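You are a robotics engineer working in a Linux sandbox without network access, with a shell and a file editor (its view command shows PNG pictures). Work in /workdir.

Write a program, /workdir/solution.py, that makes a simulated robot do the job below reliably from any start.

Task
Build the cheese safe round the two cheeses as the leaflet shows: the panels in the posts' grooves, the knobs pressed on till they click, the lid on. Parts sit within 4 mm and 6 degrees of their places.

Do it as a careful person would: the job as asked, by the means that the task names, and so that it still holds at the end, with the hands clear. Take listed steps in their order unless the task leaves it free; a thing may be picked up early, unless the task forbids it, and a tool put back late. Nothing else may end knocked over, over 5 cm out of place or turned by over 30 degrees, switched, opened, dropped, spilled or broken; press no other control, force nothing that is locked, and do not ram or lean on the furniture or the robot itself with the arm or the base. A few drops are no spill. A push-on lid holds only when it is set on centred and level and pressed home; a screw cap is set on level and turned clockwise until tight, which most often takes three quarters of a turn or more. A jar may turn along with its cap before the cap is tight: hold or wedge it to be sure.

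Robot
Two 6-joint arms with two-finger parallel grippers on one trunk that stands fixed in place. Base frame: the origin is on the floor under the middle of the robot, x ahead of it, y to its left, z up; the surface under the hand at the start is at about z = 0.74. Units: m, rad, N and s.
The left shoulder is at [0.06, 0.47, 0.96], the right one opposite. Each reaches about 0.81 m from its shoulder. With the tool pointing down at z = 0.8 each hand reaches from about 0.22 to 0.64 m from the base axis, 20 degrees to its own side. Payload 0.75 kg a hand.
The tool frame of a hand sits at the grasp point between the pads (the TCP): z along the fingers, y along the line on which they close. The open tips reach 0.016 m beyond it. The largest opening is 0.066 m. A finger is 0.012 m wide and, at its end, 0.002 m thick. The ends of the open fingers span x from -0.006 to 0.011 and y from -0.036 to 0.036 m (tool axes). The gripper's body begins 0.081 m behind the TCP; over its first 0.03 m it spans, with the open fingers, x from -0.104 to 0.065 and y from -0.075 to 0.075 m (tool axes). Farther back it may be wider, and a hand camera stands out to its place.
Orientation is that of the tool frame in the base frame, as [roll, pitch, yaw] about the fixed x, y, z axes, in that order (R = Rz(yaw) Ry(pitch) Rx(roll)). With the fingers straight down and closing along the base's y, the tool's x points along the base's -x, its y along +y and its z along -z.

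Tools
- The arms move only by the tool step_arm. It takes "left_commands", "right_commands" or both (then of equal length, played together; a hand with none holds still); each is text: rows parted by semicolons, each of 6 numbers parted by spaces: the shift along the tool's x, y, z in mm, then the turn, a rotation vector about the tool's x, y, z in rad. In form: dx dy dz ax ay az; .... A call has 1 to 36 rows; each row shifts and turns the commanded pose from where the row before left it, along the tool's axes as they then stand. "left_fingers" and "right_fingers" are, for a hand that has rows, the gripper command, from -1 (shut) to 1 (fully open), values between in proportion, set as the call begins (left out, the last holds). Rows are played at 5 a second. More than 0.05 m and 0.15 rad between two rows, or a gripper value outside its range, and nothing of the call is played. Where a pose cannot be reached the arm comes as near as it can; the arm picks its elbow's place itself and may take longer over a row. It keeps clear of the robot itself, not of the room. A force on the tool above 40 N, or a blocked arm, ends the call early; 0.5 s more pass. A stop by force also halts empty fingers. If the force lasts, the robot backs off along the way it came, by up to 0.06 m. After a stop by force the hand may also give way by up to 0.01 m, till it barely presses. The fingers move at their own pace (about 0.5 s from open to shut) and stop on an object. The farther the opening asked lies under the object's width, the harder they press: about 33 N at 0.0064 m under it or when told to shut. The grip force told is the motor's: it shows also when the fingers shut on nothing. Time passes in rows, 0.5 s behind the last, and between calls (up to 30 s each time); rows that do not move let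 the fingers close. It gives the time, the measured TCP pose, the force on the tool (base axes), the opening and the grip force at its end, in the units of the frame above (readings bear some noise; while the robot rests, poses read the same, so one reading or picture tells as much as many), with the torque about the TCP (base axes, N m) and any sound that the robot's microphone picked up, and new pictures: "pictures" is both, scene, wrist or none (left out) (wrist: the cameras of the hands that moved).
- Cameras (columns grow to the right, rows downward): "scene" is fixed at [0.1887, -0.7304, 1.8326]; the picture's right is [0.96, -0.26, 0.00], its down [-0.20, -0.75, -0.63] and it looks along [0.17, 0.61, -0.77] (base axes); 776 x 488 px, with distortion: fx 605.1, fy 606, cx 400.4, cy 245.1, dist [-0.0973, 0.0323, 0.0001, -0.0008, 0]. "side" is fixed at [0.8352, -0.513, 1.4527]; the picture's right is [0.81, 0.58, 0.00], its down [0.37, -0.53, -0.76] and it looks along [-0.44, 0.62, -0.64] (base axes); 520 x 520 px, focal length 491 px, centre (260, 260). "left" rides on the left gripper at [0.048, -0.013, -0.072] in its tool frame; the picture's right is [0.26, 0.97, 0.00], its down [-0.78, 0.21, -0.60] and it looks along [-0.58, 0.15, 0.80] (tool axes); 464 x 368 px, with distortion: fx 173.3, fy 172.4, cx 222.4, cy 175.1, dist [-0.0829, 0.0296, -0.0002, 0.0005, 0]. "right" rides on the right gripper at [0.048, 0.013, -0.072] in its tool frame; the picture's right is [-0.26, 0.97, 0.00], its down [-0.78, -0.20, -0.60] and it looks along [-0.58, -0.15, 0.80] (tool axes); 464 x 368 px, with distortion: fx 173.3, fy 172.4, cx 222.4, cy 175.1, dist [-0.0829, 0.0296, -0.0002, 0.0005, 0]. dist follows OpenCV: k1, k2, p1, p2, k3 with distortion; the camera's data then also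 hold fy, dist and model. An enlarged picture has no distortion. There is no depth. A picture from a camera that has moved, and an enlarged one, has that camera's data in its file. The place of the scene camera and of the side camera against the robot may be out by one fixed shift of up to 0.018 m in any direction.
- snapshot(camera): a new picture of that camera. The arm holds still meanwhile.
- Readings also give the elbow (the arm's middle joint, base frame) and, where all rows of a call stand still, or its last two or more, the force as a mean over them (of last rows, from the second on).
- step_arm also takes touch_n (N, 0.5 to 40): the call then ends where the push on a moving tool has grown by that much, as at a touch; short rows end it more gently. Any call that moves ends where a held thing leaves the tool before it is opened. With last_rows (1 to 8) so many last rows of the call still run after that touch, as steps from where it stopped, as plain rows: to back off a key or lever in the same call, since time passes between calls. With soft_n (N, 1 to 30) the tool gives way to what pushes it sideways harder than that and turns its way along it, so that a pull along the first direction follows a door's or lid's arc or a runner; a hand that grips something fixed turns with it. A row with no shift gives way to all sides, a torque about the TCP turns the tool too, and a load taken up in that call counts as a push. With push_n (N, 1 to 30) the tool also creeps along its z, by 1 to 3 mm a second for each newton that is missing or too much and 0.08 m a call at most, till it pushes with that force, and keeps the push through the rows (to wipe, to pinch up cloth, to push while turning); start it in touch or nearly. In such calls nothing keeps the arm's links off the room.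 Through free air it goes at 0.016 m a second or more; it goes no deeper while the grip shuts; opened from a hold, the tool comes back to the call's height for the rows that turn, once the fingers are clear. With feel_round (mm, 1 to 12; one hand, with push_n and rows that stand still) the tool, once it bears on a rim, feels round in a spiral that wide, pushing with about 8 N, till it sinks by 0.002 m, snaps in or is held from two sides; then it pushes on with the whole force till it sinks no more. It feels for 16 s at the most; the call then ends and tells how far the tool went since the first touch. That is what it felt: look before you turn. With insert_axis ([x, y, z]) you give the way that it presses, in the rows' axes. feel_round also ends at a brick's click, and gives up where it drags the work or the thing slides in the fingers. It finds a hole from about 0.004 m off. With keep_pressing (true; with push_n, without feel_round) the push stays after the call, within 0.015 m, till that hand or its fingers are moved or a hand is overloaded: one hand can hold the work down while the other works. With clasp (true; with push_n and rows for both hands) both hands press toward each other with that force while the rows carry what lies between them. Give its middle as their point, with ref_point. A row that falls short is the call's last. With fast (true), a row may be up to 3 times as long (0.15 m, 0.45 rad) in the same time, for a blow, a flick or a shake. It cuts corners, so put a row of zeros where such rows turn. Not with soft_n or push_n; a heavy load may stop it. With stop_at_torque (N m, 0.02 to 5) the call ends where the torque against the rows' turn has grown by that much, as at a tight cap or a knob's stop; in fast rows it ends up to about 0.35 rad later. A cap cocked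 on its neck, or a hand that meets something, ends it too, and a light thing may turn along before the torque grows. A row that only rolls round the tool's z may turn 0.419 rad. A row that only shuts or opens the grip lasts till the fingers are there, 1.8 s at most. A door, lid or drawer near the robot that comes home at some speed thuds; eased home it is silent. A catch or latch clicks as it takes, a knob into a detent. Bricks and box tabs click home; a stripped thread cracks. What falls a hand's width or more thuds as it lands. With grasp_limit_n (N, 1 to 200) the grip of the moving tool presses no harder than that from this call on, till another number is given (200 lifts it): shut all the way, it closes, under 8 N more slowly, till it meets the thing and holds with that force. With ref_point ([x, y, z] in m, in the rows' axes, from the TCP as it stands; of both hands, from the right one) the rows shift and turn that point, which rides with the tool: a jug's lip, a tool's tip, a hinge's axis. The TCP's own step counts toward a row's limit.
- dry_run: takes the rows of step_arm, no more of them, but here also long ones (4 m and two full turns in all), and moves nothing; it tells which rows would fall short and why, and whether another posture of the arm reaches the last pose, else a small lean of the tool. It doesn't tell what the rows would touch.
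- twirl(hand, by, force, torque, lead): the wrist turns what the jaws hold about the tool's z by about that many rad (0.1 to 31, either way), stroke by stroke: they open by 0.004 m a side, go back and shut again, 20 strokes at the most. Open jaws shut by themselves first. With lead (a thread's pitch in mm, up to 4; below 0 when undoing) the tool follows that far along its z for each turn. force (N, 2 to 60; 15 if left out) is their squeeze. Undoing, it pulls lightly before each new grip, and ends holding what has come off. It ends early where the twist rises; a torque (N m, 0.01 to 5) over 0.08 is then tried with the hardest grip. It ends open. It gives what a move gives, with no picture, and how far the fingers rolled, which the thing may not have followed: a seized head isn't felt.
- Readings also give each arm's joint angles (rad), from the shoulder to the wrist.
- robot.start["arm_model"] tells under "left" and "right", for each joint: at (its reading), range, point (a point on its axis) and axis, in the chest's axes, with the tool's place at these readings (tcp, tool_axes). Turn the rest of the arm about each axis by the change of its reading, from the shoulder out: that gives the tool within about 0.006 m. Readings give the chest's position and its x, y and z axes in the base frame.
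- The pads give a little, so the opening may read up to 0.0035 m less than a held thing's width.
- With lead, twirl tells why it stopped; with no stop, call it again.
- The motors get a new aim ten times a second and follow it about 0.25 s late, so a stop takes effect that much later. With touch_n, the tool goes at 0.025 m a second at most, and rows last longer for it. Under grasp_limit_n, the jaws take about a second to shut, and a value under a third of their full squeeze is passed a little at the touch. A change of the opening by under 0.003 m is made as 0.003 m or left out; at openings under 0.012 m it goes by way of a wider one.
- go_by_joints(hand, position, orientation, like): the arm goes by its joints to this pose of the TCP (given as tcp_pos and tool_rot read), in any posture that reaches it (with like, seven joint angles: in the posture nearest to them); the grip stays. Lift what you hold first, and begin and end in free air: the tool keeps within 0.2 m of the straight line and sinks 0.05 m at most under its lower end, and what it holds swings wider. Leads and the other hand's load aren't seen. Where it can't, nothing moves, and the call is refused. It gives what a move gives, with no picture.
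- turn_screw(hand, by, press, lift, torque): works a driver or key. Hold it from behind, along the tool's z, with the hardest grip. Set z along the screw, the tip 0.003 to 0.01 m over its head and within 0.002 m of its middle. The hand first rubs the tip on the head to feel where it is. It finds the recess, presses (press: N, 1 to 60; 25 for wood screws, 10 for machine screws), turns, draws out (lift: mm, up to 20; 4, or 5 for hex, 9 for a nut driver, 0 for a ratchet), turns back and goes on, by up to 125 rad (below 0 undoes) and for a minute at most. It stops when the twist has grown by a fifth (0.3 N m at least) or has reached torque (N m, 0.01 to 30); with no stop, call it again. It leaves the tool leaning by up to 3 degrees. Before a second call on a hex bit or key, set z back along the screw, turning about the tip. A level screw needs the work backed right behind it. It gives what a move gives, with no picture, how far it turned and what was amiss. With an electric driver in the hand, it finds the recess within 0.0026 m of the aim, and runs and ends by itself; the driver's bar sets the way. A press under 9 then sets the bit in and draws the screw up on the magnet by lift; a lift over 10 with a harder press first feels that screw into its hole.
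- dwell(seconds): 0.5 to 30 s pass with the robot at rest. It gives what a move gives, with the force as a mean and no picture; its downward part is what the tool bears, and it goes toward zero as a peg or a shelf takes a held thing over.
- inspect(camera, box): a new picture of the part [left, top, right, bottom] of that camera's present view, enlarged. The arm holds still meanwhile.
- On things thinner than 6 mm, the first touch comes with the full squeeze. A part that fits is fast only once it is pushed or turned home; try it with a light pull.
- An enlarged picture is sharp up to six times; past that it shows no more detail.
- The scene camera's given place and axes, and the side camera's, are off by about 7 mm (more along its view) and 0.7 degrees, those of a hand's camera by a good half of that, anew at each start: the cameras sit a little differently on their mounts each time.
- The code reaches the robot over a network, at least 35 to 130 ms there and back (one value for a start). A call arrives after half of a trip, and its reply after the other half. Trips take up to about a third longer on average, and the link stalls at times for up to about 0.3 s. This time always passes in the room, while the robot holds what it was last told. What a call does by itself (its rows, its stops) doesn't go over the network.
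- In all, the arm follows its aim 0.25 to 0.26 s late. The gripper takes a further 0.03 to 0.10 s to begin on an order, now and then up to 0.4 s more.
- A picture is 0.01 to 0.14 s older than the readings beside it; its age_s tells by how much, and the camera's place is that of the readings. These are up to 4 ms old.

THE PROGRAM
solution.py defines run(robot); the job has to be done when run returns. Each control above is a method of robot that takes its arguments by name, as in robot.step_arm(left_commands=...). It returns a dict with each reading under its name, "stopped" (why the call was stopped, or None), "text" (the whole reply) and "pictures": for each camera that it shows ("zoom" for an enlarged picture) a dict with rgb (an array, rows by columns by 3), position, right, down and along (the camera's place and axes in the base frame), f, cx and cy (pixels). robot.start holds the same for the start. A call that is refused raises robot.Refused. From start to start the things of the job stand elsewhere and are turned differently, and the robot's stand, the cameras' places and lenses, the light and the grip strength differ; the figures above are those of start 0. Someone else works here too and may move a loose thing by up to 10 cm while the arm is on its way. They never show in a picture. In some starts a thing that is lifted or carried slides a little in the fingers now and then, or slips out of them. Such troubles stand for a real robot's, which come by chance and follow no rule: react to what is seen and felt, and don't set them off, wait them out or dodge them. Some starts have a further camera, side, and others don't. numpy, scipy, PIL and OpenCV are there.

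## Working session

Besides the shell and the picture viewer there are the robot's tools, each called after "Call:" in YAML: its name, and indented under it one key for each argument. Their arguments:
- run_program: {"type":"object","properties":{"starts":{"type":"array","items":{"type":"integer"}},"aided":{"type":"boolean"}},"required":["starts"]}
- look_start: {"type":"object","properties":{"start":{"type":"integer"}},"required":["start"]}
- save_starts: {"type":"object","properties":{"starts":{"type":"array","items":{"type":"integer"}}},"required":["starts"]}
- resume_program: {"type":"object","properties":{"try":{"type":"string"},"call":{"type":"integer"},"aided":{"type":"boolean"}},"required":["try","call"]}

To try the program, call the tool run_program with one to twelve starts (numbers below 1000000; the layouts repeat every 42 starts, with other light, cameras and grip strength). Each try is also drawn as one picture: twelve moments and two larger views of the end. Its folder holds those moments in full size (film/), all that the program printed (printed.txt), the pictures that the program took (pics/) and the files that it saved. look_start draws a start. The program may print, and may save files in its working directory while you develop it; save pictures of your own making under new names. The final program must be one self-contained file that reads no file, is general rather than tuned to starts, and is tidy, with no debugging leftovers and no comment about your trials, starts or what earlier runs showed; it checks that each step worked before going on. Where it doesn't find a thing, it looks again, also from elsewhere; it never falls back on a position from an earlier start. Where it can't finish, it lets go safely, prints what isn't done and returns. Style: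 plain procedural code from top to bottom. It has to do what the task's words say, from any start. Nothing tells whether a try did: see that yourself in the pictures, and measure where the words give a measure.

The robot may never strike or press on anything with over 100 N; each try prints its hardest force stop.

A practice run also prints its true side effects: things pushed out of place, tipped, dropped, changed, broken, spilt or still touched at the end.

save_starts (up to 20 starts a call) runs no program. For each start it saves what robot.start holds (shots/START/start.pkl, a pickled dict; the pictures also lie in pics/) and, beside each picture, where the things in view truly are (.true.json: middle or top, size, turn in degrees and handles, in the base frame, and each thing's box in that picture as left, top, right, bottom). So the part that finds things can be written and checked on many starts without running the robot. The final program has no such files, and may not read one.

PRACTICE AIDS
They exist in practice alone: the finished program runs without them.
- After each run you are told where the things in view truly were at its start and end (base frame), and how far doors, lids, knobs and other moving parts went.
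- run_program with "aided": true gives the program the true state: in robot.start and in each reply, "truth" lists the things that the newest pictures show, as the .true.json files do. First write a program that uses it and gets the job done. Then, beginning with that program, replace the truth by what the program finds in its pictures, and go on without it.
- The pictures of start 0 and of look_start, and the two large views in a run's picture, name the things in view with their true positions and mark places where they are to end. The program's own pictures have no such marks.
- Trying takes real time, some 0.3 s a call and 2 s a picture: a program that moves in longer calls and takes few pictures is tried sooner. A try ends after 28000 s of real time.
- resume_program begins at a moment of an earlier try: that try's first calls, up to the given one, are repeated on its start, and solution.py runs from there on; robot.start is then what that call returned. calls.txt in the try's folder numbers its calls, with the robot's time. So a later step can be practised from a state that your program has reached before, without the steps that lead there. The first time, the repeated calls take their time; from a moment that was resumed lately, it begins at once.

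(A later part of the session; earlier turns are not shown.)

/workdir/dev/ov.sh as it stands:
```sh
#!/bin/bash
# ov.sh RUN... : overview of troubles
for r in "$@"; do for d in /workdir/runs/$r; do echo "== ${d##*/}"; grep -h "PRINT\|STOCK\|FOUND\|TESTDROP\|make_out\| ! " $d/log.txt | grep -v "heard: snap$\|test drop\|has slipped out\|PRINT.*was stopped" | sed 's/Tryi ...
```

View /workdir/dev/m1.png

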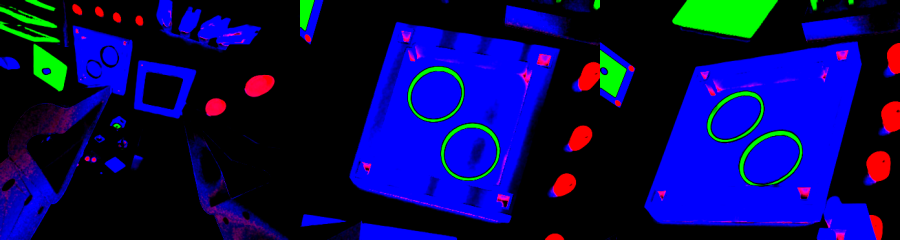

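Call:
run_program:
  starts: [266,269,270,271,272,273,274,275,276,277]

```text
start 266: the program ran to its end; ended at 1903 s after 1575 calls; force stops 0; side effects: none; picture: runs/037_start266/film.png
truly, at the start (base frame, m): cheese safe base middle [0.498, 0.003, 0.754], turned -91.0 degrees; grooved corner post middle [0.334, 0.363, 0.823], turned -92.0 degrees; grooved corner post middle [0.332, 0.307, 0.823], turned 178.0 degrees; grooved corner post middle [0.33, 0.251, 0.823], turned 178.0 degrees; grooved corner post middle [0.328, 0.196, 0.823], turned -2.0 degrees; gauze panel middle [0.324, -0.222, 0.802], turned -94.0 degrees; gauze panel middle [0.366, -0.225, 0.802], turned -94.0 degrees; gauze panel middle [0.408, -0.228, 0.802], turned -94.0 degrees; gauze panel middle [0.45, -0.231, 0.802], turned -94.0 degrees; small clay saucer middle [0.424, 0.543, 0.75], turned 3.0 degrees; small hard cheese middle [0.604, -0.446, 0.762], turned -116.0 degrees; small clay saucer middle [0.537, 0.461, 0.75], turned 119.0 degrees; small hard cheese middle [0.405, -0.406, 0.762], turned 40.0 degrees; top frame middle [0.545, 0.246, 0.746], turned 5.0 degrees; green safe lid middle [0.587, -0.252, 0.758], turned -112.0 degrees; red corner knob middle [0.35, 0.049, 0.751], turned 99.0 degrees
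truly, at the end (base frame, m): cheese safe base middle [0.477, 0.288, 0.754], turned -91.0 degrees; grooved corner post middle [0.56, 0.201, 0.829], turned 89.0 degrees; grooved corner post middle [0.394, 0.375, 0.829], turned -91.0 degrees; grooved corner post middle [0.391, 0.205, 0.829], turned -2.0 degrees; gauze panel middle [0.562, 0.286, 0.825], turned -91.0 degrees; gauze panel middle [0.393, 0.289, 0.825], turned -91.0 degrees; gauze panel middle [0.475, 0.203, 0.825], turned -1.0 degrees; gauze panel middle [0.478, 0.372, 0.825], turned -1.0 degrees; small clay saucer middle [0.445, 0.32, 0.76], turned -69.0 degrees; small hard cheese middle [0.445, 0.32, 0.777], turned -27.0 degrees; small clay saucer middle [0.506, 0.256, 0.76], turned 127.0 degrees; small hard cheese middle [0.507, 0.255, 0.777], turned 107.0 degrees; top frame middle [0.478, 0.287, 0.89], turned -1.0 degrees; green safe lid middle [0.477, 0.286, 0.907], turned -91.0 degrees; red corner knob middle [0.391, 0.205, 0.907], turned 119.0 degrees; red corner knob middle [0.394, 0.374, 0.907], turned -112.0 degrees
The cheese safe is built.

start 269: the program ran to its end; ended at 1833 s after 1473 calls; force stops 0; side effects: none; picture: runs/037_start269/film.png
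truly, at the start (base frame, m): cheese safe base middle [0.567, 0.141, 0.754], turned -87.0 degrees; grooved corner post middle [0.395, 0.469, 0.823], turned -90.0 degrees; grooved corner post middle [0.395, 0.413, 0.823], turned 180.0 degrees; grooved corner post middle [0.395, 0.357, 0.823], turned 180.0 degrees; grooved corner post middle [0.395, 0.301, 0.823], turned 0.0 degrees; gauze panel middle [0.383, -0.076, 0.802], turned -89.0 degrees; gauze panel middle [0.425, -0.075, 0.802], turned -89.0 degrees; gauze panel middle [0.467, -0.075, 0.802], turned -89.0 degrees; gauze panel middle [0.509, -0.074, 0.802], turned -89.0 degrees; small clay saucer middle [0.408, 0.604, 0.75], turned -166.0 degrees; small hard cheese middle [0.43, -0.318, 0.762], turned -2.0 degrees; small clay saucer middle [0.641, 0.653, 0.75], turned -26.0 degrees; small hard cheese middle [0.579, -0.038, 0.762], turned -2.0 degrees; top frame middle [0.596, 0.379, 0.746], turned -86.0 degrees; green safe lid middle [0.647, -0.193, 0.758], turned -73.0 degrees; red corner knob middle [0.461, 0.384, 0.751], turned -16.0 degrees
truly, at the end (base frame, m): cheese safe base middle [0.557, 0.384, 0.754], turned -71.0 degrees; grooved corner post middle [0.665, 0.332, 0.829], turned 109.0 degrees; grooved corner post middle [0.609, 0.493, 0.829], turned -161.0 degrees; grooved corner post middle [0.449, 0.436, 0.829], turned -71.0 degrees; grooved corner post middle [0.505, 0.276, 0.829], turned 19.0 degrees; gauze panel middle [0.529, 0.464, 0.825], turned 19.0 degrees; gauze panel middle [0.585, 0.303, 0.825], turned 19.0 degrees; gauze panel middle [0.637, 0.413, 0.825], turned -71.0 degrees; gauze panel middle [0.477, 0.356, 0.825], turned -71.0 degrees; small clay saucer middle [0.595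, 0.365, 0.76], turned -141.0 degrees; small hard cheese middle [0.596, 0.365, 0.777], turned 7.0 degrees; small clay saucer middle [0.518, 0.403, 0.76], turned 2.0 degrees; small hard cheese middle [0.518, 0.403, 0.777], turned -30.0 degrees; top frame middle [0.557, 0.384, 0.89], turned -71.0 degrees; green safe lid middle [0.556, 0.384, 0.907], turned 19.0 degrees; red corner knob middle [0.609, 0.493, 0.907], turned 145.0 degrees
The cheese safe is built.

start 270: the program ran to its end; ended at 1867 s after 1513 calls; force stops 0; side effects: none; picture: runs/037_start270/film.png
truly, at the start (base frame, m): cheese safe base middle [0.537, 0.053, 0.754], turned -88.0 degrees; grooved corner post middle [0.327, 0.385, 0.823], turned -93.0 degrees; grooved corner post middle [0.325, 0.33, 0.823], turned 177.0 degrees; grooved corner post middle [0.322, 0.274, 0.823], turned 177.0 degrees; grooved corner post middle [0.32, 0.218, 0.823], turned -3.0 degrees; gauze panel middle [0.311, -0.195, 0.802], turned -92.0 degrees; gauze panel middle [0.353, -0.197, 0.802], turned -92.0 degrees; gauze panel middle [0.395, -0.198, 0.802], turned -92.0 degrees; gauze panel middle [0.437, -0.199, 0.802], turned -92.0 degrees; small clay saucer middle [0.322, 0.529, 0.75], turned -121.0 degrees; small hard cheese middle [0.405, -0.362, 0.762], turned 137.0 degrees; small clay saucer middle [0.572, 0.484, 0.75], turned -4.0 degrees; small hard cheese middle [0.541, -0.29, 0.762], turned -77.0 degrees; top frame middle [0.514, 0.291, 0.746], turned 172.0 degrees; green safe lid middle [0.555, -0.151, 0.758], turned -91.0 degrees; red corner knob middle [0.349, 0.075, 0.751], turned 88.0 degrees
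truly, at the end (base frame, m): cheese safe base middle [0.46, 0.253, 0.754], turned -93.0 degrees; grooved corner post middle [0.549, 0.334, 0.829], turned 177.0 degrees; grooved corner post middle [0.54, 0.164, 0.829], turned 88.0 degrees; grooved corner post middle [0.379, 0.342, 0.829], turned -93.0 degrees; grooved corner post middle [0.37, 0.172, 0.829], turned -4.0 degrees; gauze panel middle [0.545, 0.249, 0.825], turned 87.0 degrees; gauze panel middle [0.375, 0.257, 0.825], turned -93.0 degrees; gauze panel middle [0.455, 0.168, 0.825], turned -2.0 degrees; gauze panel middle [0.464, 0.338, 0.825], turned -3.0 degrees; small clay saucer middle [0.431, 0.284, 0.76], turned 130.0 degrees; small hard cheese middle [0.431, 0.285, 0.777], turned -98.0 degrees; small clay saucer middle [0.488, 0.221, 0.76], turned -99.0 degrees; small hard cheese middle [0.488, 0.222, 0.777], turned -11.0 degrees; top frame middle [0.46, 0.254, 0.89], turned 177.0 degrees; green safe lid middle [0.46, 0.254, 0.907], turned -93.0 degrees; red corner knob middle [0.549, 0.334, 0.907], turned -177.0 degrees
The cheese safe is built.

start 271: the program ran to its end; ended at 2062 s after 1647 calls; force stops 0; side effects: none; picture: runs/037_start271/film.png
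truly, at the start (base frame, m): cheese safe base middle [0.554, 0.001, 0.754], turned -87.0 degrees; grooved corner post middle [0.416, 0.324, 0.823], turned -105.0 degrees; grooved corner post middle [0.401, 0.269, 0.823], turned 165.0 degrees; grooved corner post middle [0.387, 0.215, 0.823], turned 165.0 degrees; grooved corner post middle [0.373, 0.161, 0.823], turned -15.0 degrees; gauze panel middle [0.378, -0.246, 0.802], turned -75.0 degrees; gauze panel middle [0.419, -0.235, 0.802], turned -75.0 degrees; gauze panel middle [0.459, -0.224, 0.802], turned -75.0 degrees; gauze panel middle [0.5, -0.213, 0.802], turned -75.0 degrees; small clay saucer middle [0.403, 0.435, 0.75], turned 54.0 degrees; small hard cheese middle [0.593, -0.431, 0.762], turned 139.0 degrees; small clay saucer middle [0.635, 0.424, 0.75], turned -9.0 degrees; small hard cheese middle [0.476, -0.472, 0.762], turned 59.0 degrees; top frame middle [0.574, 0.241, 0.746], turned -6.0 degrees; green safe lid middle [0.668, -0.267, 0.758], turned 78.0 degrees; red corner knob middle [0.359, 0.022, 0.751], turned -136.0 degrees
truly, at the end (base frame, m): cheese safe base middle [0.547, 0.409, 0.754], turned -71.0 degrees; grooved corner post middle [0.6, 0.517, 0.829], turned -161.0 degrees; grooved corner post middle [0.655, 0.356, 0.829], turned 109.0 degrees; grooved corner post middle [0.44, 0.462, 0.829], turned -71.0 degrees; grooved corner post middle [0.494, 0.301, 0.829], turned 19.0 degrees; gauze panel middle [0.574, 0.328, 0.825], turned -161.0 degrees; gauze panel middle [0.52, 0.489, 0.825], turned -161.0 degrees; small clay saucer middle [0.507, 0.429, 0.76], turned -157.0 degrees; small hard cheese middle [0.506, 0.43, 0.777], turned -152.0 degrees; small clay saucer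 middle [0.585, 0.388, 0.76], turned 18.0 degrees; small hard cheese middle [0.586, 0.389, 0.777], turned 168.0 degrees; top frame middle [0.548, 0.409, 0.89], turned 19.0 degrees; green safe lid middle [0.548, 0.408, 0.907], turned 109.0 degrees; red corner knob middle [0.655, 0.356, 0.907], turned -129.0 degrees; red corner knob middle [0.44, 0.462, 0.907], turned 112.0 degrees; red corner knob middle [0.6, 0.517, 0.907], turned -73.0 degrees
The cheese safe is built.

start 272: the program ran to its end; ended at 1968 s after 1527 calls; force stops 0; side effects: none; picture: runs/037_start272/film.png
truly, at the start (base frame, m): cheese safe base middle [0.503, 0.245, 0.754], turned -95.0 degrees; grooved corner post middle [0.343, 0.514, 0.823], turned -94.0 degrees; grooved corner post middle [0.34, 0.458, 0.823], turned 176.0 degrees; grooved corner post middle [0.336, 0.402, 0.823], turned 176.0 degrees; grooved corner post middle [0.333, 0.346, 0.823], turned -4.0 degrees; gauze panel middle [0.332, -0.028, 0.802], turned -90.0 degrees; gauze panel middle [0.374, -0.028, 0.802], turned -90.0 degrees; gauze panel middle [0.416, -0.028, 0.802], turned -90.0 degrees; gauze panel middle [0.458, -0.028, 0.802], turned -90.0 degrees; small clay saucer middle [0.487, 0.683, 0.75], turned 76.0 degrees; small hard cheese middle [0.352, -0.255, 0.762], turned -46.0 degrees; small clay saucer middle [0.339, 0.698, 0.75], turned -18.0 degrees; small hard cheese middle [0.53, -0.278, 0.762], turned -137.0 degrees; top frame middle [0.512, 0.502, 0.746], turned -3.0 degrees; green safe lid middle [0.591, -0.006, 0.758], turned -72.0 degrees; red corner knob middle [0.354, 0.251, 0.751], turned -70.0 degrees
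truly, at the end (base frame, m): cheese safe base middle [0.479, 0.398, 0.754], turned -94.0 degrees; grooved corner post middle [0.569, 0.477, 0.829], turned 176.0 degrees; grooved corner post middle [0.388, 0.319, 0.829], turned -5.0 degrees; grooved corner post middle [0.4, 0.489, 0.829], turned -94.0 degrees; grooved corner post middle [0.558, 0.307, 0.829], turned 86.0 degrees; gauze panel middle [0.484, 0.482, 0.825], turned -4.0 degrees; gauze panel middle [0.472, 0.313, 0.825], turned -4.0 degrees; gauze panel middle [0.563, 0.392, 0.825], turned -94.0 degrees; gauze panel middle [0.394, 0.404, 0.825], turned -94.0 degrees; small clay saucer middle [0.506, 0.365, 0.76], turned 5.0 degrees; small clay saucer middle [0.45, 0.43, 0.76], turned -53.0 degrees; small hard cheese middle [0.507, 0.365, 0.777], turned -4.0 degrees; top frame middle [0.479, 0.398, 0.89], turned 86.0 degrees; green safe lid middle [0.479, 0.399, 0.907], turned -94.0 degrees; red corner knob middle [0.569, 0.477, 0.907], turned 63.0 degrees; red corner knob middle [0.388, 0.319, 0.907], turned 148.0 degrees
The cheese safe is built.

start 273: the program ran to its end; ended at 2178 s after 1707 calls; force stops 0; side effects: none; picture: runs/037_start273/film.png
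truly, at the start (base frame, m): cheese safe base middle [0.557, 0.013, 0.754], turned -88.0 degrees; grooved corner post middle [0.433, 0.331, 0.823], turned -94.0 degrees; grooved corner post middle [0.429, 0.275, 0.823], turned 176.0 degrees; grooved corner post middle [0.426, 0.219, 0.823], turned 176.0 degrees; grooved corner post middle [0.423, 0.163, 0.823], turned -4.0 degrees; gauze panel middle [0.364, -0.223, 0.802], turned -90.0 degrees; gauze panel middle [0.406, -0.224, 0.802], turned -90.0 degrees; gauze panel middle [0.448, -0.224, 0.802], turned -90.0 degrees; gauze panel middle [0.49, -0.224, 0.802], turned -90.0 degrees; small clay saucer middle [0.385, 0.433, 0.75], turned -101.0 degrees; small hard cheese middle [0.562, -0.482, 0.762], turned -22.0 degrees; small clay saucer middle [0.603, 0.513, 0.75], turned 173.0 degrees; small hard cheese middle [0.472, -0.378, 0.762], turned 27.0 degrees; top frame middle [0.597, 0.321, 0.746], turned -98.0 degrees; green safe lid middle [0.628, -0.264, 0.758], turned 1.0 degrees; red corner knob middle [0.371, 0.104, 0.751], turned -48.0 degrees
truly, at the end (base frame, m): cheese safe base middle [0.505, 0.484, 0.754], turned -92.0 degrees; grooved corner post middle [0.417, 0.402, 0.829], turned -3.0 degrees; grooved corner post middle [0.594, 0.565, 0.829], turned 178.0 degrees; grooved corner post middle [0.424, 0.572, 0.829], turned -92.0 degrees; grooved corner post middle [0.587, 0.396, 0.829], turned 88.0 degrees; gauze panel middle [0.591, 0.48, 0.825], turned 88.0 degrees; gauze panel middle [0.42, 0.487, 0.825], turned 88.0 degrees; gauze panel middle [0.509, 0.568, 0.825], turned -2.0 degrees; gauze panel middle [0.502, 0.398, 0.825], turned -2.0 degrees; small clay saucer middle [0.534, 0.453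, 0.76], turned -56.0 degrees; small hard cheese middle [0.476, 0.516, 0.777], turned 109.0 degrees; small clay saucer middle [0.477, 0.516, 0.76], turned 43.0 degrees; small hard cheese middle [0.535, 0.452, 0.777], turned 73.0 degrees; top frame middle [0.506, 0.483, 0.89], turned 88.0 degrees; green safe lid middle [0.506, 0.483, 0.907], turned 88.0 degrees; red corner knob middle [0.424, 0.572, 0.907], turned 41.0 degrees
The cheese safe is built.

start 274: the program ran to its end; ended at 1871 s after 1427 calls; force stops 0; side effects: none; picture: runs/037_start274/film.png
truly, at the start (base frame, m): cheese safe base middle [0.508, 0.039, 0.754], turned -88.0 degrees; grooved corner post middle [0.35, 0.37, 0.823], turned -99.0 degrees; grooved corner post middle [0.34, 0.315, 0.823], turned 171.0 degrees; grooved corner post middle [0.331, 0.259, 0.823], turned 171.0 degrees; grooved corner post middle [0.322, 0.204, 0.823], turned -9.0 degrees; gauze panel middle [0.332, -0.178, 0.802], turned -90.0 degrees; gauze panel middle [0.374, -0.178, 0.802], turned -90.0 degrees; gauze panel middle [0.416, -0.178, 0.802], turned -90.0 degrees; gauze panel middle [0.458, -0.178, 0.802], turned -90.0 degrees; small clay saucer middle [0.376, 0.558, 0.75], turned 51.0 degrees; small hard cheese middle [0.508, -0.32, 0.762], turned -179.0 degrees; small clay saucer middle [0.522, 0.523, 0.75], turned -52.0 degrees; small hard cheese middle [0.397, -0.349, 0.762], turned -137.0 degrees; top frame middle [0.526, 0.276, 0.746], turned 99.0 degrees; green safe lid middle [0.57, -0.165, 0.758], turned -86.0 degrees; red corner knob middle [0.491, 0.44, 0.751], turned 39.0 degrees
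truly, at the end (base frame, m): cheese safe base middle [0.485, 0.294, 0.754], turned -99.0 degrees; grooved corner post middle [0.555, 0.196, 0.829], turned 81.0 degrees; grooved corner post middle [0.582, 0.364, 0.829], turned 171.0 degrees; grooved corner post middle [0.414, 0.391, 0.829], turned -99.0 degrees; grooved corner post middle [0.387, 0.224, 0.829], turned -9.0 degrees; gauze panel middle [0.568, 0.281, 0.825], turned -99.0 degrees; gauze panel middle [0.4, 0.308, 0.825], turned -99.0 degrees; gauze panel middle [0.47, 0.21, 0.825], turned -9.0 degrees; gauze panel middle [0.498, 0.377, 0.825], turned -9.0 degrees; small clay saucer middle [0.459, 0.33, 0.76], turned -26.0 degrees; small hard cheese middle [0.51, 0.258, 0.777], turned -137.0 degrees; small clay saucer middle [0.509, 0.258, 0.76], turned -170.0 degrees; small hard cheese middle [0.458, 0.33, 0.777], turned -16.0 degrees; top frame middle [0.485, 0.293, 0.89], turned 81.0 degrees; green safe lid middle [0.485, 0.294, 0.907], turned -99.0 degrees; red corner knob middle [0.555, 0.196, 0.907], turned -175.0 degrees
The cheese safe is built.

start 275: the program ran to its end; ended at 1760 s after 1466 calls; force stops 0; side effects: none; picture: runs/037_start275/film.png
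truly, at the start (base frame, m): cheese safe base middle [0.551, 0.14, 0.754], turned 9.0 degrees; grooved corner post middle [0.322, 0.473, 0.823], turned -89.0 degrees; grooved corner post middle [0.323, 0.417, 0.823], turned -179.0 degrees; grooved corner post middle [0.324, 0.361, 0.823], turned -179.0 degrees; grooved corner post middle [0.326, 0.305, 0.823], turned 1.0 degrees; gauze panel middle [0.333, -0.124, 0.802], turned -83.0 degrees; gauze panel middle [0.375, -0.119, 0.802], turned -83.0 degrees; gauze panel middle [0.417, -0.114, 0.802], turned -83.0 degrees; gauze panel middle [0.458, -0.108, 0.802], turned -83.0 degrees; small clay saucer middle [0.362, 0.622, 0.75], turned 51.0 degrees; small hard cheese middle [0.346, -0.281, 0.762], turned 24.0 degrees; small clay saucer middle [0.516, 0.612, 0.75], turned -99.0 degrees; small hard cheese middle [0.509, -0.333, 0.762], turned -31.0 degrees; top frame middle [0.548, 0.403, 0.746], turned -95.0 degrees; green safe lid middle [0.582, -0.093, 0.758], turned -87.0 degrees; red corner knob middle [0.392, 0.129, 0.751], turned 123.0 degrees
truly, at the end (base frame, m): cheese safe base middle [0.483, 0.354, 0.754], turned 2.0 degrees; grooved corner post middle [0.564, 0.443, 0.829], turned -178.0 degrees; grooved corner post middle [0.572, 0.273, 0.829], turned 93.0 degrees; grooved corner post middle [0.394, 0.436, 0.829], turned -87.0 degrees; grooved corner post middle [0.402, 0.266, 0.829], turned 2.0 degrees; gauze panel middle [0.487, 0.269, 0.825], turned 3.0 degrees; gauze panel middle [0.568, 0.358, 0.825], turned -88.0 degrees; gauze panel middle [0.398, 0.351, 0.825], turned -88.0 degrees; gauze panel middle [0.48, 0.439, 0.825], turned 2.0 degrees; small clay saucer middle [0.454, 0.321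, 0.76], turned 14.0 degrees; small hard cheese middle [0.513, 0.387, 0.777], turned -16.0 degrees; small clay saucer middle [0.513, 0.387, 0.76], turned -157.0 degrees; small hard cheese middle [0.453, 0.322, 0.777], turned 67.0 degrees; top frame middle [0.483, 0.354, 0.89], turned -87.0 degrees; green safe lid middle [0.482, 0.354, 0.907], turned -87.0 degrees; red corner knob middle [0.572, 0.273, 0.907], turned -145.0 degrees
The cheese safe is built.

start 276: the program ran to its end; ended at 1975 s after 1590 calls; force stops 0; side effects: none; picture: runs/037_start276/film.png
truly, at the start (base frame, m): cheese safe base middle [0.465, 0.168, 0.754], turned -97.0 degrees; grooved corner post middle [0.383, 0.492, 0.823], turned -104.0 degrees; grooved corner post middle [0.369, 0.438, 0.823], turned 166.0 degrees; grooved corner post middle [0.356, 0.384, 0.823], turned 166.0 degrees; grooved corner post middle [0.342, 0.33, 0.823], turned -14.0 degrees; gauze panel middle [0.328, -0.075, 0.802], turned -85.0 degrees; gauze panel middle [0.37, -0.071, 0.802], turned -85.0 degrees; gauze panel middle [0.412, -0.068, 0.802], turned -85.0 degrees; gauze panel middle [0.453, -0.064, 0.802], turned -85.0 degrees; small clay saucer middle [0.368, 0.671, 0.75], turned -71.0 degrees; small hard cheese middle [0.413, -0.25, 0.762], turned -56.0 degrees; small clay saucer middle [0.506, 0.662, 0.75], turned -66.0 degrees; small hard cheese middle [0.56, -0.271, 0.762], turned -51.0 degrees; top frame middle [0.688, 0.435, 0.746], turned 108.0 degrees; green safe lid middle [0.583, -0.096, 0.758], turned -90.0 degrees; red corner knob middle [0.351, 0.582, 0.751], turned -21.0 degrees
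truly, at the end (base frame, m): cheese safe base middle [0.489, 0.331, 0.754], turned -104.0 degrees; grooved corner post middle [0.592, 0.393, 0.829], turned 166.0 degrees; grooved corner post middle [0.386, 0.27, 0.829], turned -14.0 degrees; grooved corner post middle [0.428, 0.434, 0.829], turned -105.0 degrees; grooved corner post middle [0.551, 0.228, 0.829], turned 75.0 degrees; gauze panel middle [0.51, 0.414, 0.825], turned -14.0 degrees; gauze panel middle [0.468, 0.249, 0.825], turned -14.0 degrees; gauze panel middle [0.407, 0.352, 0.825], turned -104.0 degrees; gauze panel middle [0.572, 0.311, 0.825], turned -104.0 degrees; small clay saucer middle [0.466, 0.369, 0.76], turned -114.0 degrees; small hard cheese middle [0.467, 0.369, 0.777], turned -83.0 degrees; small clay saucer middle [0.51, 0.294, 0.76], turned -127.0 degrees; small hard cheese middle [0.511, 0.295, 0.777], turned 44.0 degrees; top frame middle [0.49, 0.332, 0.89], turned -14.0 degrees; green safe lid middle [0.49, 0.333, 0.907], turned -104.0 degrees; red corner knob middle [0.592, 0.393, 0.907], turned -56.0 degrees
The cheese safe is built.

start 277: the program ran to its end; ended at 1868 s after 1559 calls; force stops 0; side effects: none; picture: runs/037_start277/film.png
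truly, at the start (base frame, m): cheese safe base middle [0.468, 0.045, 0.754], turned -88.0 degrees; grooved corner post middle [0.371, 0.361, 0.823], turned -94.0 degrees; grooved corner post middle [0.366, 0.305, 0.823], turned 176.0 degrees; grooved corner post middle [0.362, 0.25, 0.823], turned 176.0 degrees; grooved corner post middle [0.358, 0.194, 0.823], turned -4.0 degrees; gauze panel middle [0.317, -0.195, 0.802], turned -85.0 degrees; gauze panel middle [0.359, -0.191, 0.802], turned -85.0 degrees; gauze panel middle [0.401, -0.187, 0.802], turned -85.0 degrees; gauze panel middle [0.443, -0.183, 0.802], turned -85.0 degrees; small clay saucer middle [0.397, 0.533, 0.75], turned -69.0 degrees; small hard cheese middle [0.393, -0.365, 0.762], turned 64.0 degrees; small clay saucer middle [0.506, 0.482, 0.75], turned 99.0 degrees; small hard cheese middle [0.615, -0.327, 0.762], turned -177.0 degrees; top frame middle [0.561, 0.274, 0.746], turned -91.0 degrees; green safe lid middle [0.599, -0.165, 0.758], turned -106.0 degrees; red corner knob middle [0.409, 0.453, 0.751], turned -119.0 degrees
truly, at the end (base frame, m): cheese safe base middle [0.515, 0.281, 0.754], turned -89.0 degrees; grooved corner post middle [0.601, 0.199, 0.829], turned 91.0 degrees; grooved corner post middle [0.597, 0.369, 0.829], turned -179.0 degrees; grooved corner post middle [0.427, 0.364, 0.829], turned -89.0 degrees; grooved corner post middle [0.431, 0.194, 0.829], turned 1.0 degrees; gauze panel middle [0.6, 0.284, 0.825], turned -89.0 degrees; gauze panel middle [0.43, 0.279, 0.825], turned -89.0 degrees; gauze panel middle [0.516, 0.196, 0.825], turned 2.0 degrees; gauze panel middle [0.512, 0.366, 0.825], turned 1.0 degrees; small clay saucer middle [0.484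, 0.312, 0.76], turned -118.0 degrees; small hard cheese middle [0.546, 0.25, 0.777], turned 116.0 degrees; small clay saucer middle [0.545, 0.251, 0.76], turned 89.0 degrees; small hard cheese middle [0.482, 0.312, 0.777], turned -103.0 degrees; top frame middle [0.515, 0.281, 0.89], turned -89.0 degrees; green safe lid middle [0.515, 0.281, 0.907], turned -88.0 degrees; red corner knob middle [0.428, 0.364, 0.907], turned 153.0 degrees
The cheese safe is built.
```

```bash
cd /workdir; W=130 N=9 bash dev/ov.sh '037_*' | grep -v "make_out\|is built"; cat dev/src/65_things.py dev/src/85_recover.py
```

```text
== 037_start266
1476 1778 STOCK moved [('lid', array([ 618.6, -314.3, 737.7]))]
1476 1778 PRINT the lid has moved.
== 037_start269
 132 262 STOCK moved [('saucer', array([460.3, 558.3, 740. ]))]
 132 262 PRINT the saucer has moved.
== 037_start270
== 037_start271
== 037_start272
 234 392 ! step_arm stopped in row 5 (left hand): the held thing left the tool
 262 436 FOUND frame [506.2 484.3 745.1] lean 0 askew False on None TRUE None
 782 1077 ! step_arm stopped in row 8 (left hand): the held thing left the tool
 812 1133 FOUND panel [316.1 -31.1 802.5] lean 5 askew True on None TRUE None
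== 037_start273
 459 692 STOCK moved [('knob', array([434.6, -89.6, 738.8]))]
 459 692 PRINT the knob has moved.
== 037_start274
 403 628 STOCK moved [('cheese', array([ 549.5, -351.4, 741. ]))]
 403 628 PRINT the cheese has moved.
== 037_start275
 517 725 STOCK moved [('cheese', array([429.2, 58.8, 740.3]))]
 517 725 PRINT the cheese has moved.
== 037_start276
 140 267 ! step_arm stopped in row 7 (left hand): the held thing left the tool
 168 308 FOUND saucer [511.8 650.5 751. ] lean 0 askew False on None TRUE None
 188 332 ! step_arm stopped in row 5 (left hand): the held thing left the tool
 216 373 FOUND saucer [514.9 646.1 750.5] lean 0 askew False on None TRUE None
1108 1397 ! step_arm stopped in row 11 (left hand): the held thing left the tool
1114 1403 STOCK moved [('knob', array([391.3, 603. , 740.5]))]
== 037_start277
# ---------------------------------------------------------------- keeping track of the things
# A thing has a kind, a pose and the thing that it sits in ('on'; None on the table or in a hand).  Also noted:
# whether it is seated in the safe, has clicked there and how often it was pressed, its slot in a rack ('home'),
# whether it is lost, lies askew after a fall, may have been shaken out of its seat or is so cramped that the fingers
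# come barely open, whether a post's model is turned to its grooves, and the grasps that failed on it.

ROUND = ('saucer', 'cheese', 'knob')
LOOKOUTS = {'left': ((0.34, 0.62), (0.5, 0.5), (0.42, 0.3), (0.32, 0.12)),
            'right': ((0.34, -0.4), (0.5, -0.34), (0.42, -0.14))}


def new_thing(kind, T=shift(z=TABLE), on=None):
    home = on and (on, inv(on['pose']) @ T)
    return dict(kind=kind, pose=T, on=on, seated=False, clicked=False, presses=0,
                home=home, lost=False, askew=False, cramped=False, shaken=False, turned=False, failed=[])


def root_thing(thing):
    return root_thing(thing['on']) if thing['on'] else thing


def holder_of(thing):
    return next((hand for hand in HANDS if ARM[hand]['held'] is thing), None)


def loaded_hand():
    return next((hand for hand in HANDS if ARM[hand]['held']), None)


def group_of(thing):
    """The thing and all that sits in it."""
    return [thing] + [t for child in THINGS if child['on'] is thing for t in group_of(child)]


def all_but(things):
    return [t for t in THINGS if not any(t is s for s in things)]


def corners_of(things):
    return np.concatenate([apply(T, shape['corners']) for shape, T in shapes_of(things)])


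def move_things(things, motion):
    for thing in things:
        thing['pose'] = motion @ thing['pose']


def displacement(thing, T):
    """How far the thing's corners lie from the nearest ones of a like thing at the pose T."""
    corners = SHAPE[thing['kind']]['corners']
    return norm(apply(thing['pose'], corners)[:, None] - apply(T, corners)).min(1).max()


def level_pose(thing):
    return pose(rz(yaw_of(thing['pose'])), thing['pose'][:3, 3] * (1, 1, 0))


def resting_pose(thing):
    """The thing's pose; if it stands on the table, without the small lean and lift that measuring gives it."""
    return thing['pose'] if thing['on'] or thing['askew'] or holder_of(thing) else level_pose(thing) @ shift(z=TABLE)


def standing_body(things, slack):
    """Things as one body that may have slid by slack on the table."""
    turn = 1e-4 if things[0]['kind'] in ROUND and lean_of(things[0]['pose']) < 0.5 else 0.06
    return shapes_of(things), shift(*things[0]['pose'][:3, 3]), [slack, slack, 0.7 * slack, slack, slack, turn]


def rough_fit(things, views):
    return fit_bodies([standing_body(things, 4 * MM)], views, shapes_of(all_but(things)), (4, 2.5, 1.5, 1))[0]


def convincing(fit):
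    matched = fit['match'] > 0.5 or fit['share'] > 0.72 and fit['count'] > 200
    return matched and fit['count'] >= 20 and fit['colour'] > (0.4 if fit['count'] > 600 else 0.55)


def merit_of(fit):
    return (fit['match'] + fit['share']) / 2 * fit['colour']


def plausible(fit):
    """Whether a fit is good enough to bear out a pose that is expected anyway."""
    return convincing(fit) or fit['share'] > 0.55 and fit['colour'] > 0.6 and fit['count'] > 100


def outdoes(fit, other):
    """Whether a fit is clearly better than another."""
    better = merit_of(fit) > 1.08 * merit_of(other) and fit['share'] > other['share'] - 0.02
    return convincing(fit) and (better or not plausible(other))


def shown_share(things, view):
    """How much of the things lies in the view and is not hidden by other things or by the robot."""
    points = corners_of(things)
    points = points[::len(points) // 100 + 1]
    within = inside(view['lens'], pixels(view['lens'], apply(inv(view['pose']), points)))
    return np.mean(within & ~hidden(points, view['pose'][:3, 3], solids(shapes_of(all_but(things)) + view['robot'])))


def best_views(views, point, count):
    """The views that show the point largest, well inside the picture and not behind the robot."""
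    def size(view):
        seen = apply(inv(view['pose']), point[None])
        if not inside(view['lens'], pixels(view['lens'], seen), 15)[0] or hidden(point[None], view['pose'][:3, 3], solids(view['robot']))[0]:
            return 0
        return view['lens']['f'][0] / norm(seen[0])
    return sorted(views, key=size)[-count:]


def find_group(things, views, area, known, least=0.0):
    """Searches the area for things that form one body, in a place that none of the known things takes up.

    Moves them there and gives the merit of the match, or 0 if no fit has more than the least merit.
    """
    origin, kind = level_pose(things[0]), things[0]['kind']
    upright = lean_of(things[0]['pose']) < 0.5 or lean_of(things[0]['pose']) > 2.6
    period = 1 if kind in ROUND and upright else 90 if kind in ('frame', 'lid') else 360
    yaws = yaw_of(origin) + np.radians(np.arange(0, period, 4))
    taken, before = solids(shapes_of(known)), [t['pose'] for t in things]
    alike = [t for t in known if t['kind'] in ROUND and TINT[t['kind']] == TINT[kind]]
    places = search(cuts_of(things, origin), views, area, yaws, 8, 0.02, alike)
    best, merit, first = before, 0.0, None
    for score, place in places:
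        for thing, T in zip(things, before):
            thing['pose'] = place @ inv(origin) @ T
        cores = solids(shapes_of(things))[1][:, :3]
        if score < max(0.35 if kind == 'knob' else 0.2, 0.75 * (first or 0)) or clearance(cores, taken) < 0:
            continue
        pictures = best_views(views, things[0]['pose'][:3, 3], 5)
        if max(shown_share(things, picture) for picture in pictures) < 0.3:
            continue
        fit = rough_fit(things, pictures)
        if convincing(fit) and merit_of(fit) > least and score * merit_of(fit) > merit:
            best, merit = [fit['motion'] @ t['pose'] for t in things], score * merit_of(fit)
            first = first or score
    for thing, T in zip(things, best):
        thing['pose'] = T
    return merit


def in_place(things, views):
    """Whether one of the views shows the things where they are noted, or none of them shows that place at all."""
    shown = False
    for view in best_views(views, things[0]['pose'][:3, 3], 3)[::-1]:
        fit, place = rough_fit(things, [view]), things[0]['pose'][:3, 3]
        if fit['match'] > 0.62 and fit['colour'] > 0.55 and norm(apply(fit['motion'], place) - place) < 0.01:
            return True
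        shown |= fit['count'] >= 16 and shown_share(things, view) > 0.55
    return not shown


def has_moved(things, views):
    """Searches for a group round its place.  Where it fits better elsewhere, that is noted."""
    before = things[0]['pose']
    here = rough_fit(things, best_views(views, before[:3, 3], 5))
    find_group(things, views, around(before[:3, 3], 0.135), all_but(things), merit_of(here) * (here['count'] >= 20))
    if displacement(things[0], before) > 0.012:
        return True
    move_things(things, before @ inv(things[0]['pose']))
    return False


def take_stock(names):
    """Looks with these cameras whether anything on the table has moved, and notes where to.  Gives what has."""
    views = [take_picture(name) for name in names]
    groups = [group_of(t) for t in THINGS if not (t['on'] or t['lost'] or holder_of(t))]
    return [group[0] for group in groups if not in_place(group, views) and has_moved(group, views)]


def look_round(jitter=0.0):
    """Whole views of the table from both hands' lookouts and from the fixed cameras."""
    views = []
    for hand in HANDS:
        park(OTHER[hand])
        for x, y in LOOKOUTS[hand]:
            target = np.array([x + 0.05 + jitter, y - jitter, TABLE])
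            eye = target + unit((SHOULDER[hand] - target) * (1, 1, 0)) * (0.1 + jitter) + (0, 0, 0.4)
            travel(hand, gaze(eye, target, hand, 0.0, ahead=0.1))
            views.append(take_picture(hand))
    park('right')
    return views + [take_picture(name) for name in fixed_cameras()]


def survey(base, views):
    """Finds all the parts."""
    THINGS[:] = [new_thing('base', base)]
    post_rack, panel_rack = new_thing('post_rack'), new_thing('panel_rack')
    wanted = [[new_thing('frame')], [new_thing('lid')],
              [panel_rack] + [new_thing('panel', shift(y=y * MM, z=TABLE + 5 * MM), panel_rack) for _, y in PANEL_SLOTS],
              [post_rack] + [new_thing('post', shift(x=x * MM, z=TABLE + 22 * MM), post_rack) for x, _ in POST_SLOTS]]
    wanted += [[new_thing(kind)] for kind in ['saucer'] * 2 + ['cheese'] * 2 + ['knob'] * 4]
    views = views[::4]
    for jitter in (0.0, 0.05, -0.04):
        views = views + look_round(jitter)
        for things in list(wanted):
            if find_group(things, views, WHOLE_TABLE, THINGS):
                THINGS.extend(things)
                wanted = [other for other in wanted if other is not things]
        if not wanted:
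            break
    else:
        raise Trouble('not found: ' + ', '.join(things[-1]['kind'] for things in wanted))
    ground = corners_of(THINGS)[:, :2]
    LINK['ground'] = ConvexHull(ground).equations
    LINK['middle'] = base[1, 3]
    near = ground[np.abs(ground[:, 1] - base[1, 3]) < 0.12, 0].max()
    lean = pose(ry(0.3), (max(near + 0.025, 0.66), base[1, 3], TABLE))
    ROOM['leaflet'] = box_shape((0, -0.25, -0.05), (0.3, 0.4, 0.4))[0], lean
    del ROOM['unknown']
# ---------------------------------------------------------------- finding what has fallen

def middle_of(thing):
    corners = SHAPE[thing['kind']]['corners']
    return apply(thing['pose'], (corners.min(0) + corners.max(0)) / 2)


def evidence(picture, tint, known):
    """Per pixel: 1 where the colour shows though no known thing has it, about 0 where one has or an arm stands, else -1."""
    view, size = inv(picture['pose']), picture['rgb'].shape[:2]
    alike = np.zeros(size, np.uint8)
    hulls = [(apply(view @ t['pose'], hull), TINT[t['kind']]) for t in known for hull in SHAPE[t['kind']]['hulls']]
    for corners, colour in sorted(hulls, key=lambda hull: (hull[0] @ view[:3, 2]).max()):
        outline = pixels(picture['lens'], corners)
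        if np.abs(outline).max() < 5000:
            same = colour == tint or {colour, tint} == {WOOD, YELLOW}
            cv2.fillConvexPoly(alike, cv2.convexHull(np.round(outline).astype(np.int32)), int(same))
    margin = int(4 * MM * picture['lens']['f'][0] / (picture['pose'][2, 3] - TABLE)) + 1
    alike = cv2.dilate(alike, np.ones((2 * margin + 1,) * 2, np.uint8))
    arms = np.kron(~free_of_robot(picture), np.ones((8, 8), bool))[:size[0], :size[1]]
    return np.maximum(colours(picture)[..., tint] * np.where(alike, 1.15, 2) - 1, np.where(arms, -0.15, -1))


def fresh_edges(picture, tint, known):
    """Per direction (8 of them) and pixel: how near an edge of the colour runs that no known thing accounts for."""
    across, down = (cv2.Sobel(blurred(picture, 0), -1, *order) for order in ((1, 0), (0, 1)))
    doubled = ((across + 1j * down) ** 2).sum(2)
    reach = 2 * MM * picture['lens']['f'][0] / (picture['pose'][2, 3] - TABLE) + 0.5
    disc = cv2.getStructuringElement(cv2.MORPH_ELLIPSE, (2 * int(reach + 0.5) + 1,) * 2)
    strength = np.interp(np.abs(doubled) ** 0.5, (1.5, 3.5), (0, 1)) * cv2.dilate(colours(picture)[..., tint], np.ones((5, 5), np.uint8))
    strength *= np.kron(free_of_robot(picture), np.ones((8, 8)))[:doubled.shape[0], :doubled.shape[1]]
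    _, uv, normal, _ = edge_samples(shapes_of(known), picture, [], 20000)
    layers = []
    for turn in np.exp(-2j * np.pi * np.arange(8) / 8):
        u, v = uv[((normal @ (1, 1j)) ** 2 * turn).real > 0.6].round().astype(int).T
        old = np.zeros(doubled.shape, np.uint8)
        old[v, u] = 1
        layer = strength * np.interp(np.abs(np.angle(doubled * turn)), (0.4, 0.7), (1, 0)) * (cv2.dilate(old, disc, iterations=2) == 0)
        layers.append(cv2.GaussianBlur(cv2.dilate(layer.astype(np.float32), disc), (0, 0), reach))
    return np.array(layers)


def lattice(low, high, count):
    """About so many points, or fewer if 4 mm apart, that fill a box evenly, and their spacing."""
    step = max(4 * MM, (np.prod(np.subtract(high, low)) / count) ** (1 / 3))
    return np.stack(np.meshgrid(*[np.arange(a, b, step) for a, b in zip(low, high)], indexing='ij'), -1), step


def support_for(thing, views, low, high):
    """A function that tells how well the views bear out that points between two corners of space belong to the thing.

    It may also be told which way the thing's edges run there.
    """
    known, (cells, step) = all_but([thing]), lattice(low, high, 4e4)
    scene, flat, size, tint = solids(shapes_of(known)), cells.reshape(-1, 3), cells.shape[:3], TINT[thing['kind']]
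    taken = (distances(flat, scene) < -2 * MM).reshape(size)
    maps = [(view, evidence(view, tint, known), fresh_edges(view, tint, known) * (thing['kind'] not in ROUND),
             np.concatenate([hidden(part, view['pose'][:3, 3], scene) for part in np.array_split(flat, 20)]).reshape(size))
            for view in views]

    def support(points, ways=None):
        cell = tuple(np.clip(np.round((points - low) / step), 0, np.subtract(size, 1)).astype(int).T)
        total = 0
        for view, colour, edges, shade in maps:
            uv = pixels(view['lens'], apply(inv(view['pose']), points))
            within = inside(view['lens'], uv, 0)
            u, v = np.round(uv * within[:, None]).astype(int).T
            if ways is None:
                edge = edges[:, v, u].max(0)
            else:
                along = pixels(view['lens'], apply(inv(view['pose']), points + MM * ways)) - uv
                edge = edges[np.round(np.arctan2(along[:, 0], -along[:, 1]) * 8 / np.pi).astype(int) % 8, v, u]
            total += within * np.where(shade[cell], np.clip(colour[v, u], -0.15, 0.15), colour[v, u] + 1.5 * edge)
        return np.where(taken[cell] | (points[:, 2] < TABLE - 4 * MM), -1, total / len(views))
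    return support


def likely_poses(thing, views, low, high, count):
    """Poses, in any attitude, in which a thing between two corners of space fits its colour and edges best in all views."""
    shape, random, support = SHAPE[thing['kind']], np.random.default_rng(len(views)), support_for(thing, views, low, high)
    grid = lattice(low, high, 2e5)[0].reshape(-1, 3)
    grid = grid[np.argsort(-support(grid))[:3000]]
    weight = np.exp(6 * support(grid))
    edges = shape['edges'][shape['tint'] == TINT[thing['kind']]]
    length = norm(edges[:, 1] - edges[:, 0])
    edges, middle = edges[random.choice(len(edges), 70, p=length / length.sum())], middle_of(new_thing(thing['kind'], np.eye(4)))
    skin = edges[:, 0] + random.random((70, 1)) * (edges[:, 1] - edges[:, 0]) - MM * unit(edges[:, 2] + edges[:, 3]) - middle
    R, ways = Rotation.random(1500, random).as_matrix(), unit(edges[:, 1] - edges[:, 0])
    p = grid[random.choice(len(grid), len(R), p=weight / weight.sum())] - np.einsum('nij,nj->ni', R, random.choice(skin, len(R)))
    score, radius = np.full(len(R), -np.inf), norm(skin).max()
    for spread in radius * np.geomspace(0.45, 0.015, 140):
        trial_R = Rotation.from_rotvec(random.normal(0, spread / radius, p.shape)).as_matrix() @ R
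        trial_p = p + random.normal(0, spread / 2, p.shape)
        turned = [(part @ trial_R.transpose(0, 2, 1) + offset).reshape(-1, 3) for part, offset in ((skin, trial_p[:, None]), (ways, 0))]
        value = support(*turned).reshape(len(p), -1).mean(1)
        better = value > score
        R[better], p[better], score[better] = trial_R[better], trial_p[better], value[better]
        keep = np.argsort(-score)[:max(120, int(0.98 * len(p)))]
        R, p, score = R[keep], p[keep], score[keep]
    found = []
    for T in (pose(turn, place) @ shift(*-middle) for turn, place in zip(R, p)):
        if len(found) < count and all(displacement(new_thing(thing['kind'], T), other) > 0.25 * radius for other in found):
            found.append(T)
    return found


def nearer_hand(point):
    return min(HANDS, key=lambda hand: norm((point - SHOULDER[hand])[:2]) + (ARM[hand]['held'] is not None))


def look_at(hand, point, height, turn=0.0):
    """Brings a hand's camera above a point, to the shoulder's side of it but for the turn.  Tells whether it could."""
    park(OTHER[hand])
    toward = unit((SHOULDER[hand] - point) * (1, 1, 0))
    for rise, back in itertools.product((0, 0.05, 0.1, 0.16), (0, 0.06, 0.14)):
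        eye = point + rz(turn) @ toward * 0.45 * height + back * toward + (0, 0, height + rise)
        q = joints_for(hand, gaze(eye, point, hand, 0.0))
        if q is not None and room_at(hand, q, hand_points(OPENING), obstacles(hand)) > 0.025:
            travel(hand, tool_at(hand, q), None if ARM[hand]['held'] else OPENING)
            rest(hand)
            return True
    return False


def views_round(point, height, points=None):
    """Pictures of a place from the fixed cameras and from three sides with the nearer hand, enlarged round any points."""
    hand, views = nearer_hand(point), []
    for turn in (0, 1.4, -1.4):
        if look_at(hand, point, height, turn):
            views += [take_picture(name, points) for name in [hand] + fixed_cameras() * (turn == 0)]
    return hand, [view for view in views if view]


def make_out(thing, point):
    """Looks closely at a place and fits the thing there, however it lies.  Tells whether it is there."""
    size = np.ptp(SHAPE[thing['kind']]['corners'], axis=0).max()
    low, high = np.maximum(point - 0.7 * size - 0.015, (0, -1, TABLE)), point + 0.7 * size + 0.015
    hand, views = views_round(point, 0.13 + 0.6 * size, block(low, high))
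    middle = shift(*middle_of(new_thing(thing['kind'], np.eye(4))))
    starts = likely_poses(thing, views, low, high, 10)
    starts += [T @ middle @ pose(ry(np.pi)) @ inv(middle) for T in starts]
    starts = [T for T in starts if T[2, 2] > dict(frame=0, panel=0, cheese=-0.6).get(thing['kind'], -2)]
    starts += [T for T in free_seats(thing['kind']) + slots_of(thing) + [thing['pose']] if norm(T[:3, 3] - point) < size]
    fits, others, skin = [], shapes_of(all_but([thing])), SHAPE[thing['kind']]['points']
    scene, above_foot = solids(others + [ROOM['table']]), skin[skin[:, 2] > (18 * MM if thing['home'] else -1)]

    def best_of(starts, slack, widths):
        for T in starts:
            fit = fit_edges([(SHAPE[thing['kind']], T)], views, T @ middle, [slack] * 3 + [1.6 * slack / size] * 3, others, widths, hand)
            fit['pose'] = fit['motion'] @ T
            if convincing(fit) and clearance(apply(fit['pose'], above_foot), scene) > -6 * MM:
                fits.append(fit)
        most = max([fit['count'] for fit in fits], default=0)
        return max(fits, key=lambda fit: merit_of(fit) * min(1, 1.5 * fit['count'] / most))['pose'] if fits else None

    T = best_of(starts, 5 * MM, (5, 4) + FINE[:5])
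    if T is not None and thing['kind'] == 'post':
        T = best_of([T @ turn for turn in turns(4)[1:]], 3 * MM, FINE[:5])
        T = best_of([T @ flip @ shift(z=z) for flip in (np.eye(4), middle @ pose(rz(np.pi / 2) @ rx(np.pi)) @ inv(middle))
                     for z in np.arange(-42, 43, 7) * MM], 3 * MM, FINE[:5])
    if T is not None:
        thing['pose'] = T
    return T is not None


def find_again(thing):
    """Searches for a thing that has fallen or is not where it was: first nearby, then on the whole table."""
    group, before, last = group_of(thing), thing['pose'], middle_of(thing)
    for jitter in (None, 0.0, 0.05, -0.04):
        views = views_round(last, 0.3)[1] if jitter is None else look_round(jitter)
        area = around(last, 0.2) if jitter is None else WHOLE_TABLE
        if thing['kind'] not in SEATS:
            thing['lost'] = not find_group(group, views, area, all_but(group))
        else:
            places = []
            for T in likely_poses(thing, views, (*area[:2], TABLE), (*area[2:], TABLE + 0.2), 12):
                place = middle_of(new_thing(thing['kind'], T))
                places += [place] * all(norm(place - other) > 0.04 for other in places)
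            thing['lost'] = not any(make_out(thing, place) for place in places[:2] + [last] * (jitter is None))
        if not thing['lost']:
            break
    else:
        raise Trouble('the %s is not found' % thing['kind'])
    if any(displacement(thing, T) < 8 * MM for T in slots_of(thing)):
        thing['on'] = thing['home'][0]
    elif displacement(thing, before) > 8 * MM:
        thing['on'] = None
    thing['askew'] = not thing['on'] and (lean_of(thing['pose']) > 0.06 or abs(thing['pose'][2, 3] - TABLE) > 6 * MM)
    shape, T = ROOM['leaflet']
    ROOM['leaflet'] = shape, T @ shift(x=thing['askew'] * np.clip(apply(inv(T), corners_of([thing]))[:, 0].max() + 5 * MM, 0, 0.08))
    if thing['kind'] == 'post':
        turn_to_grooves(thing, close_ups(list(CAMERA), [thing]))
```

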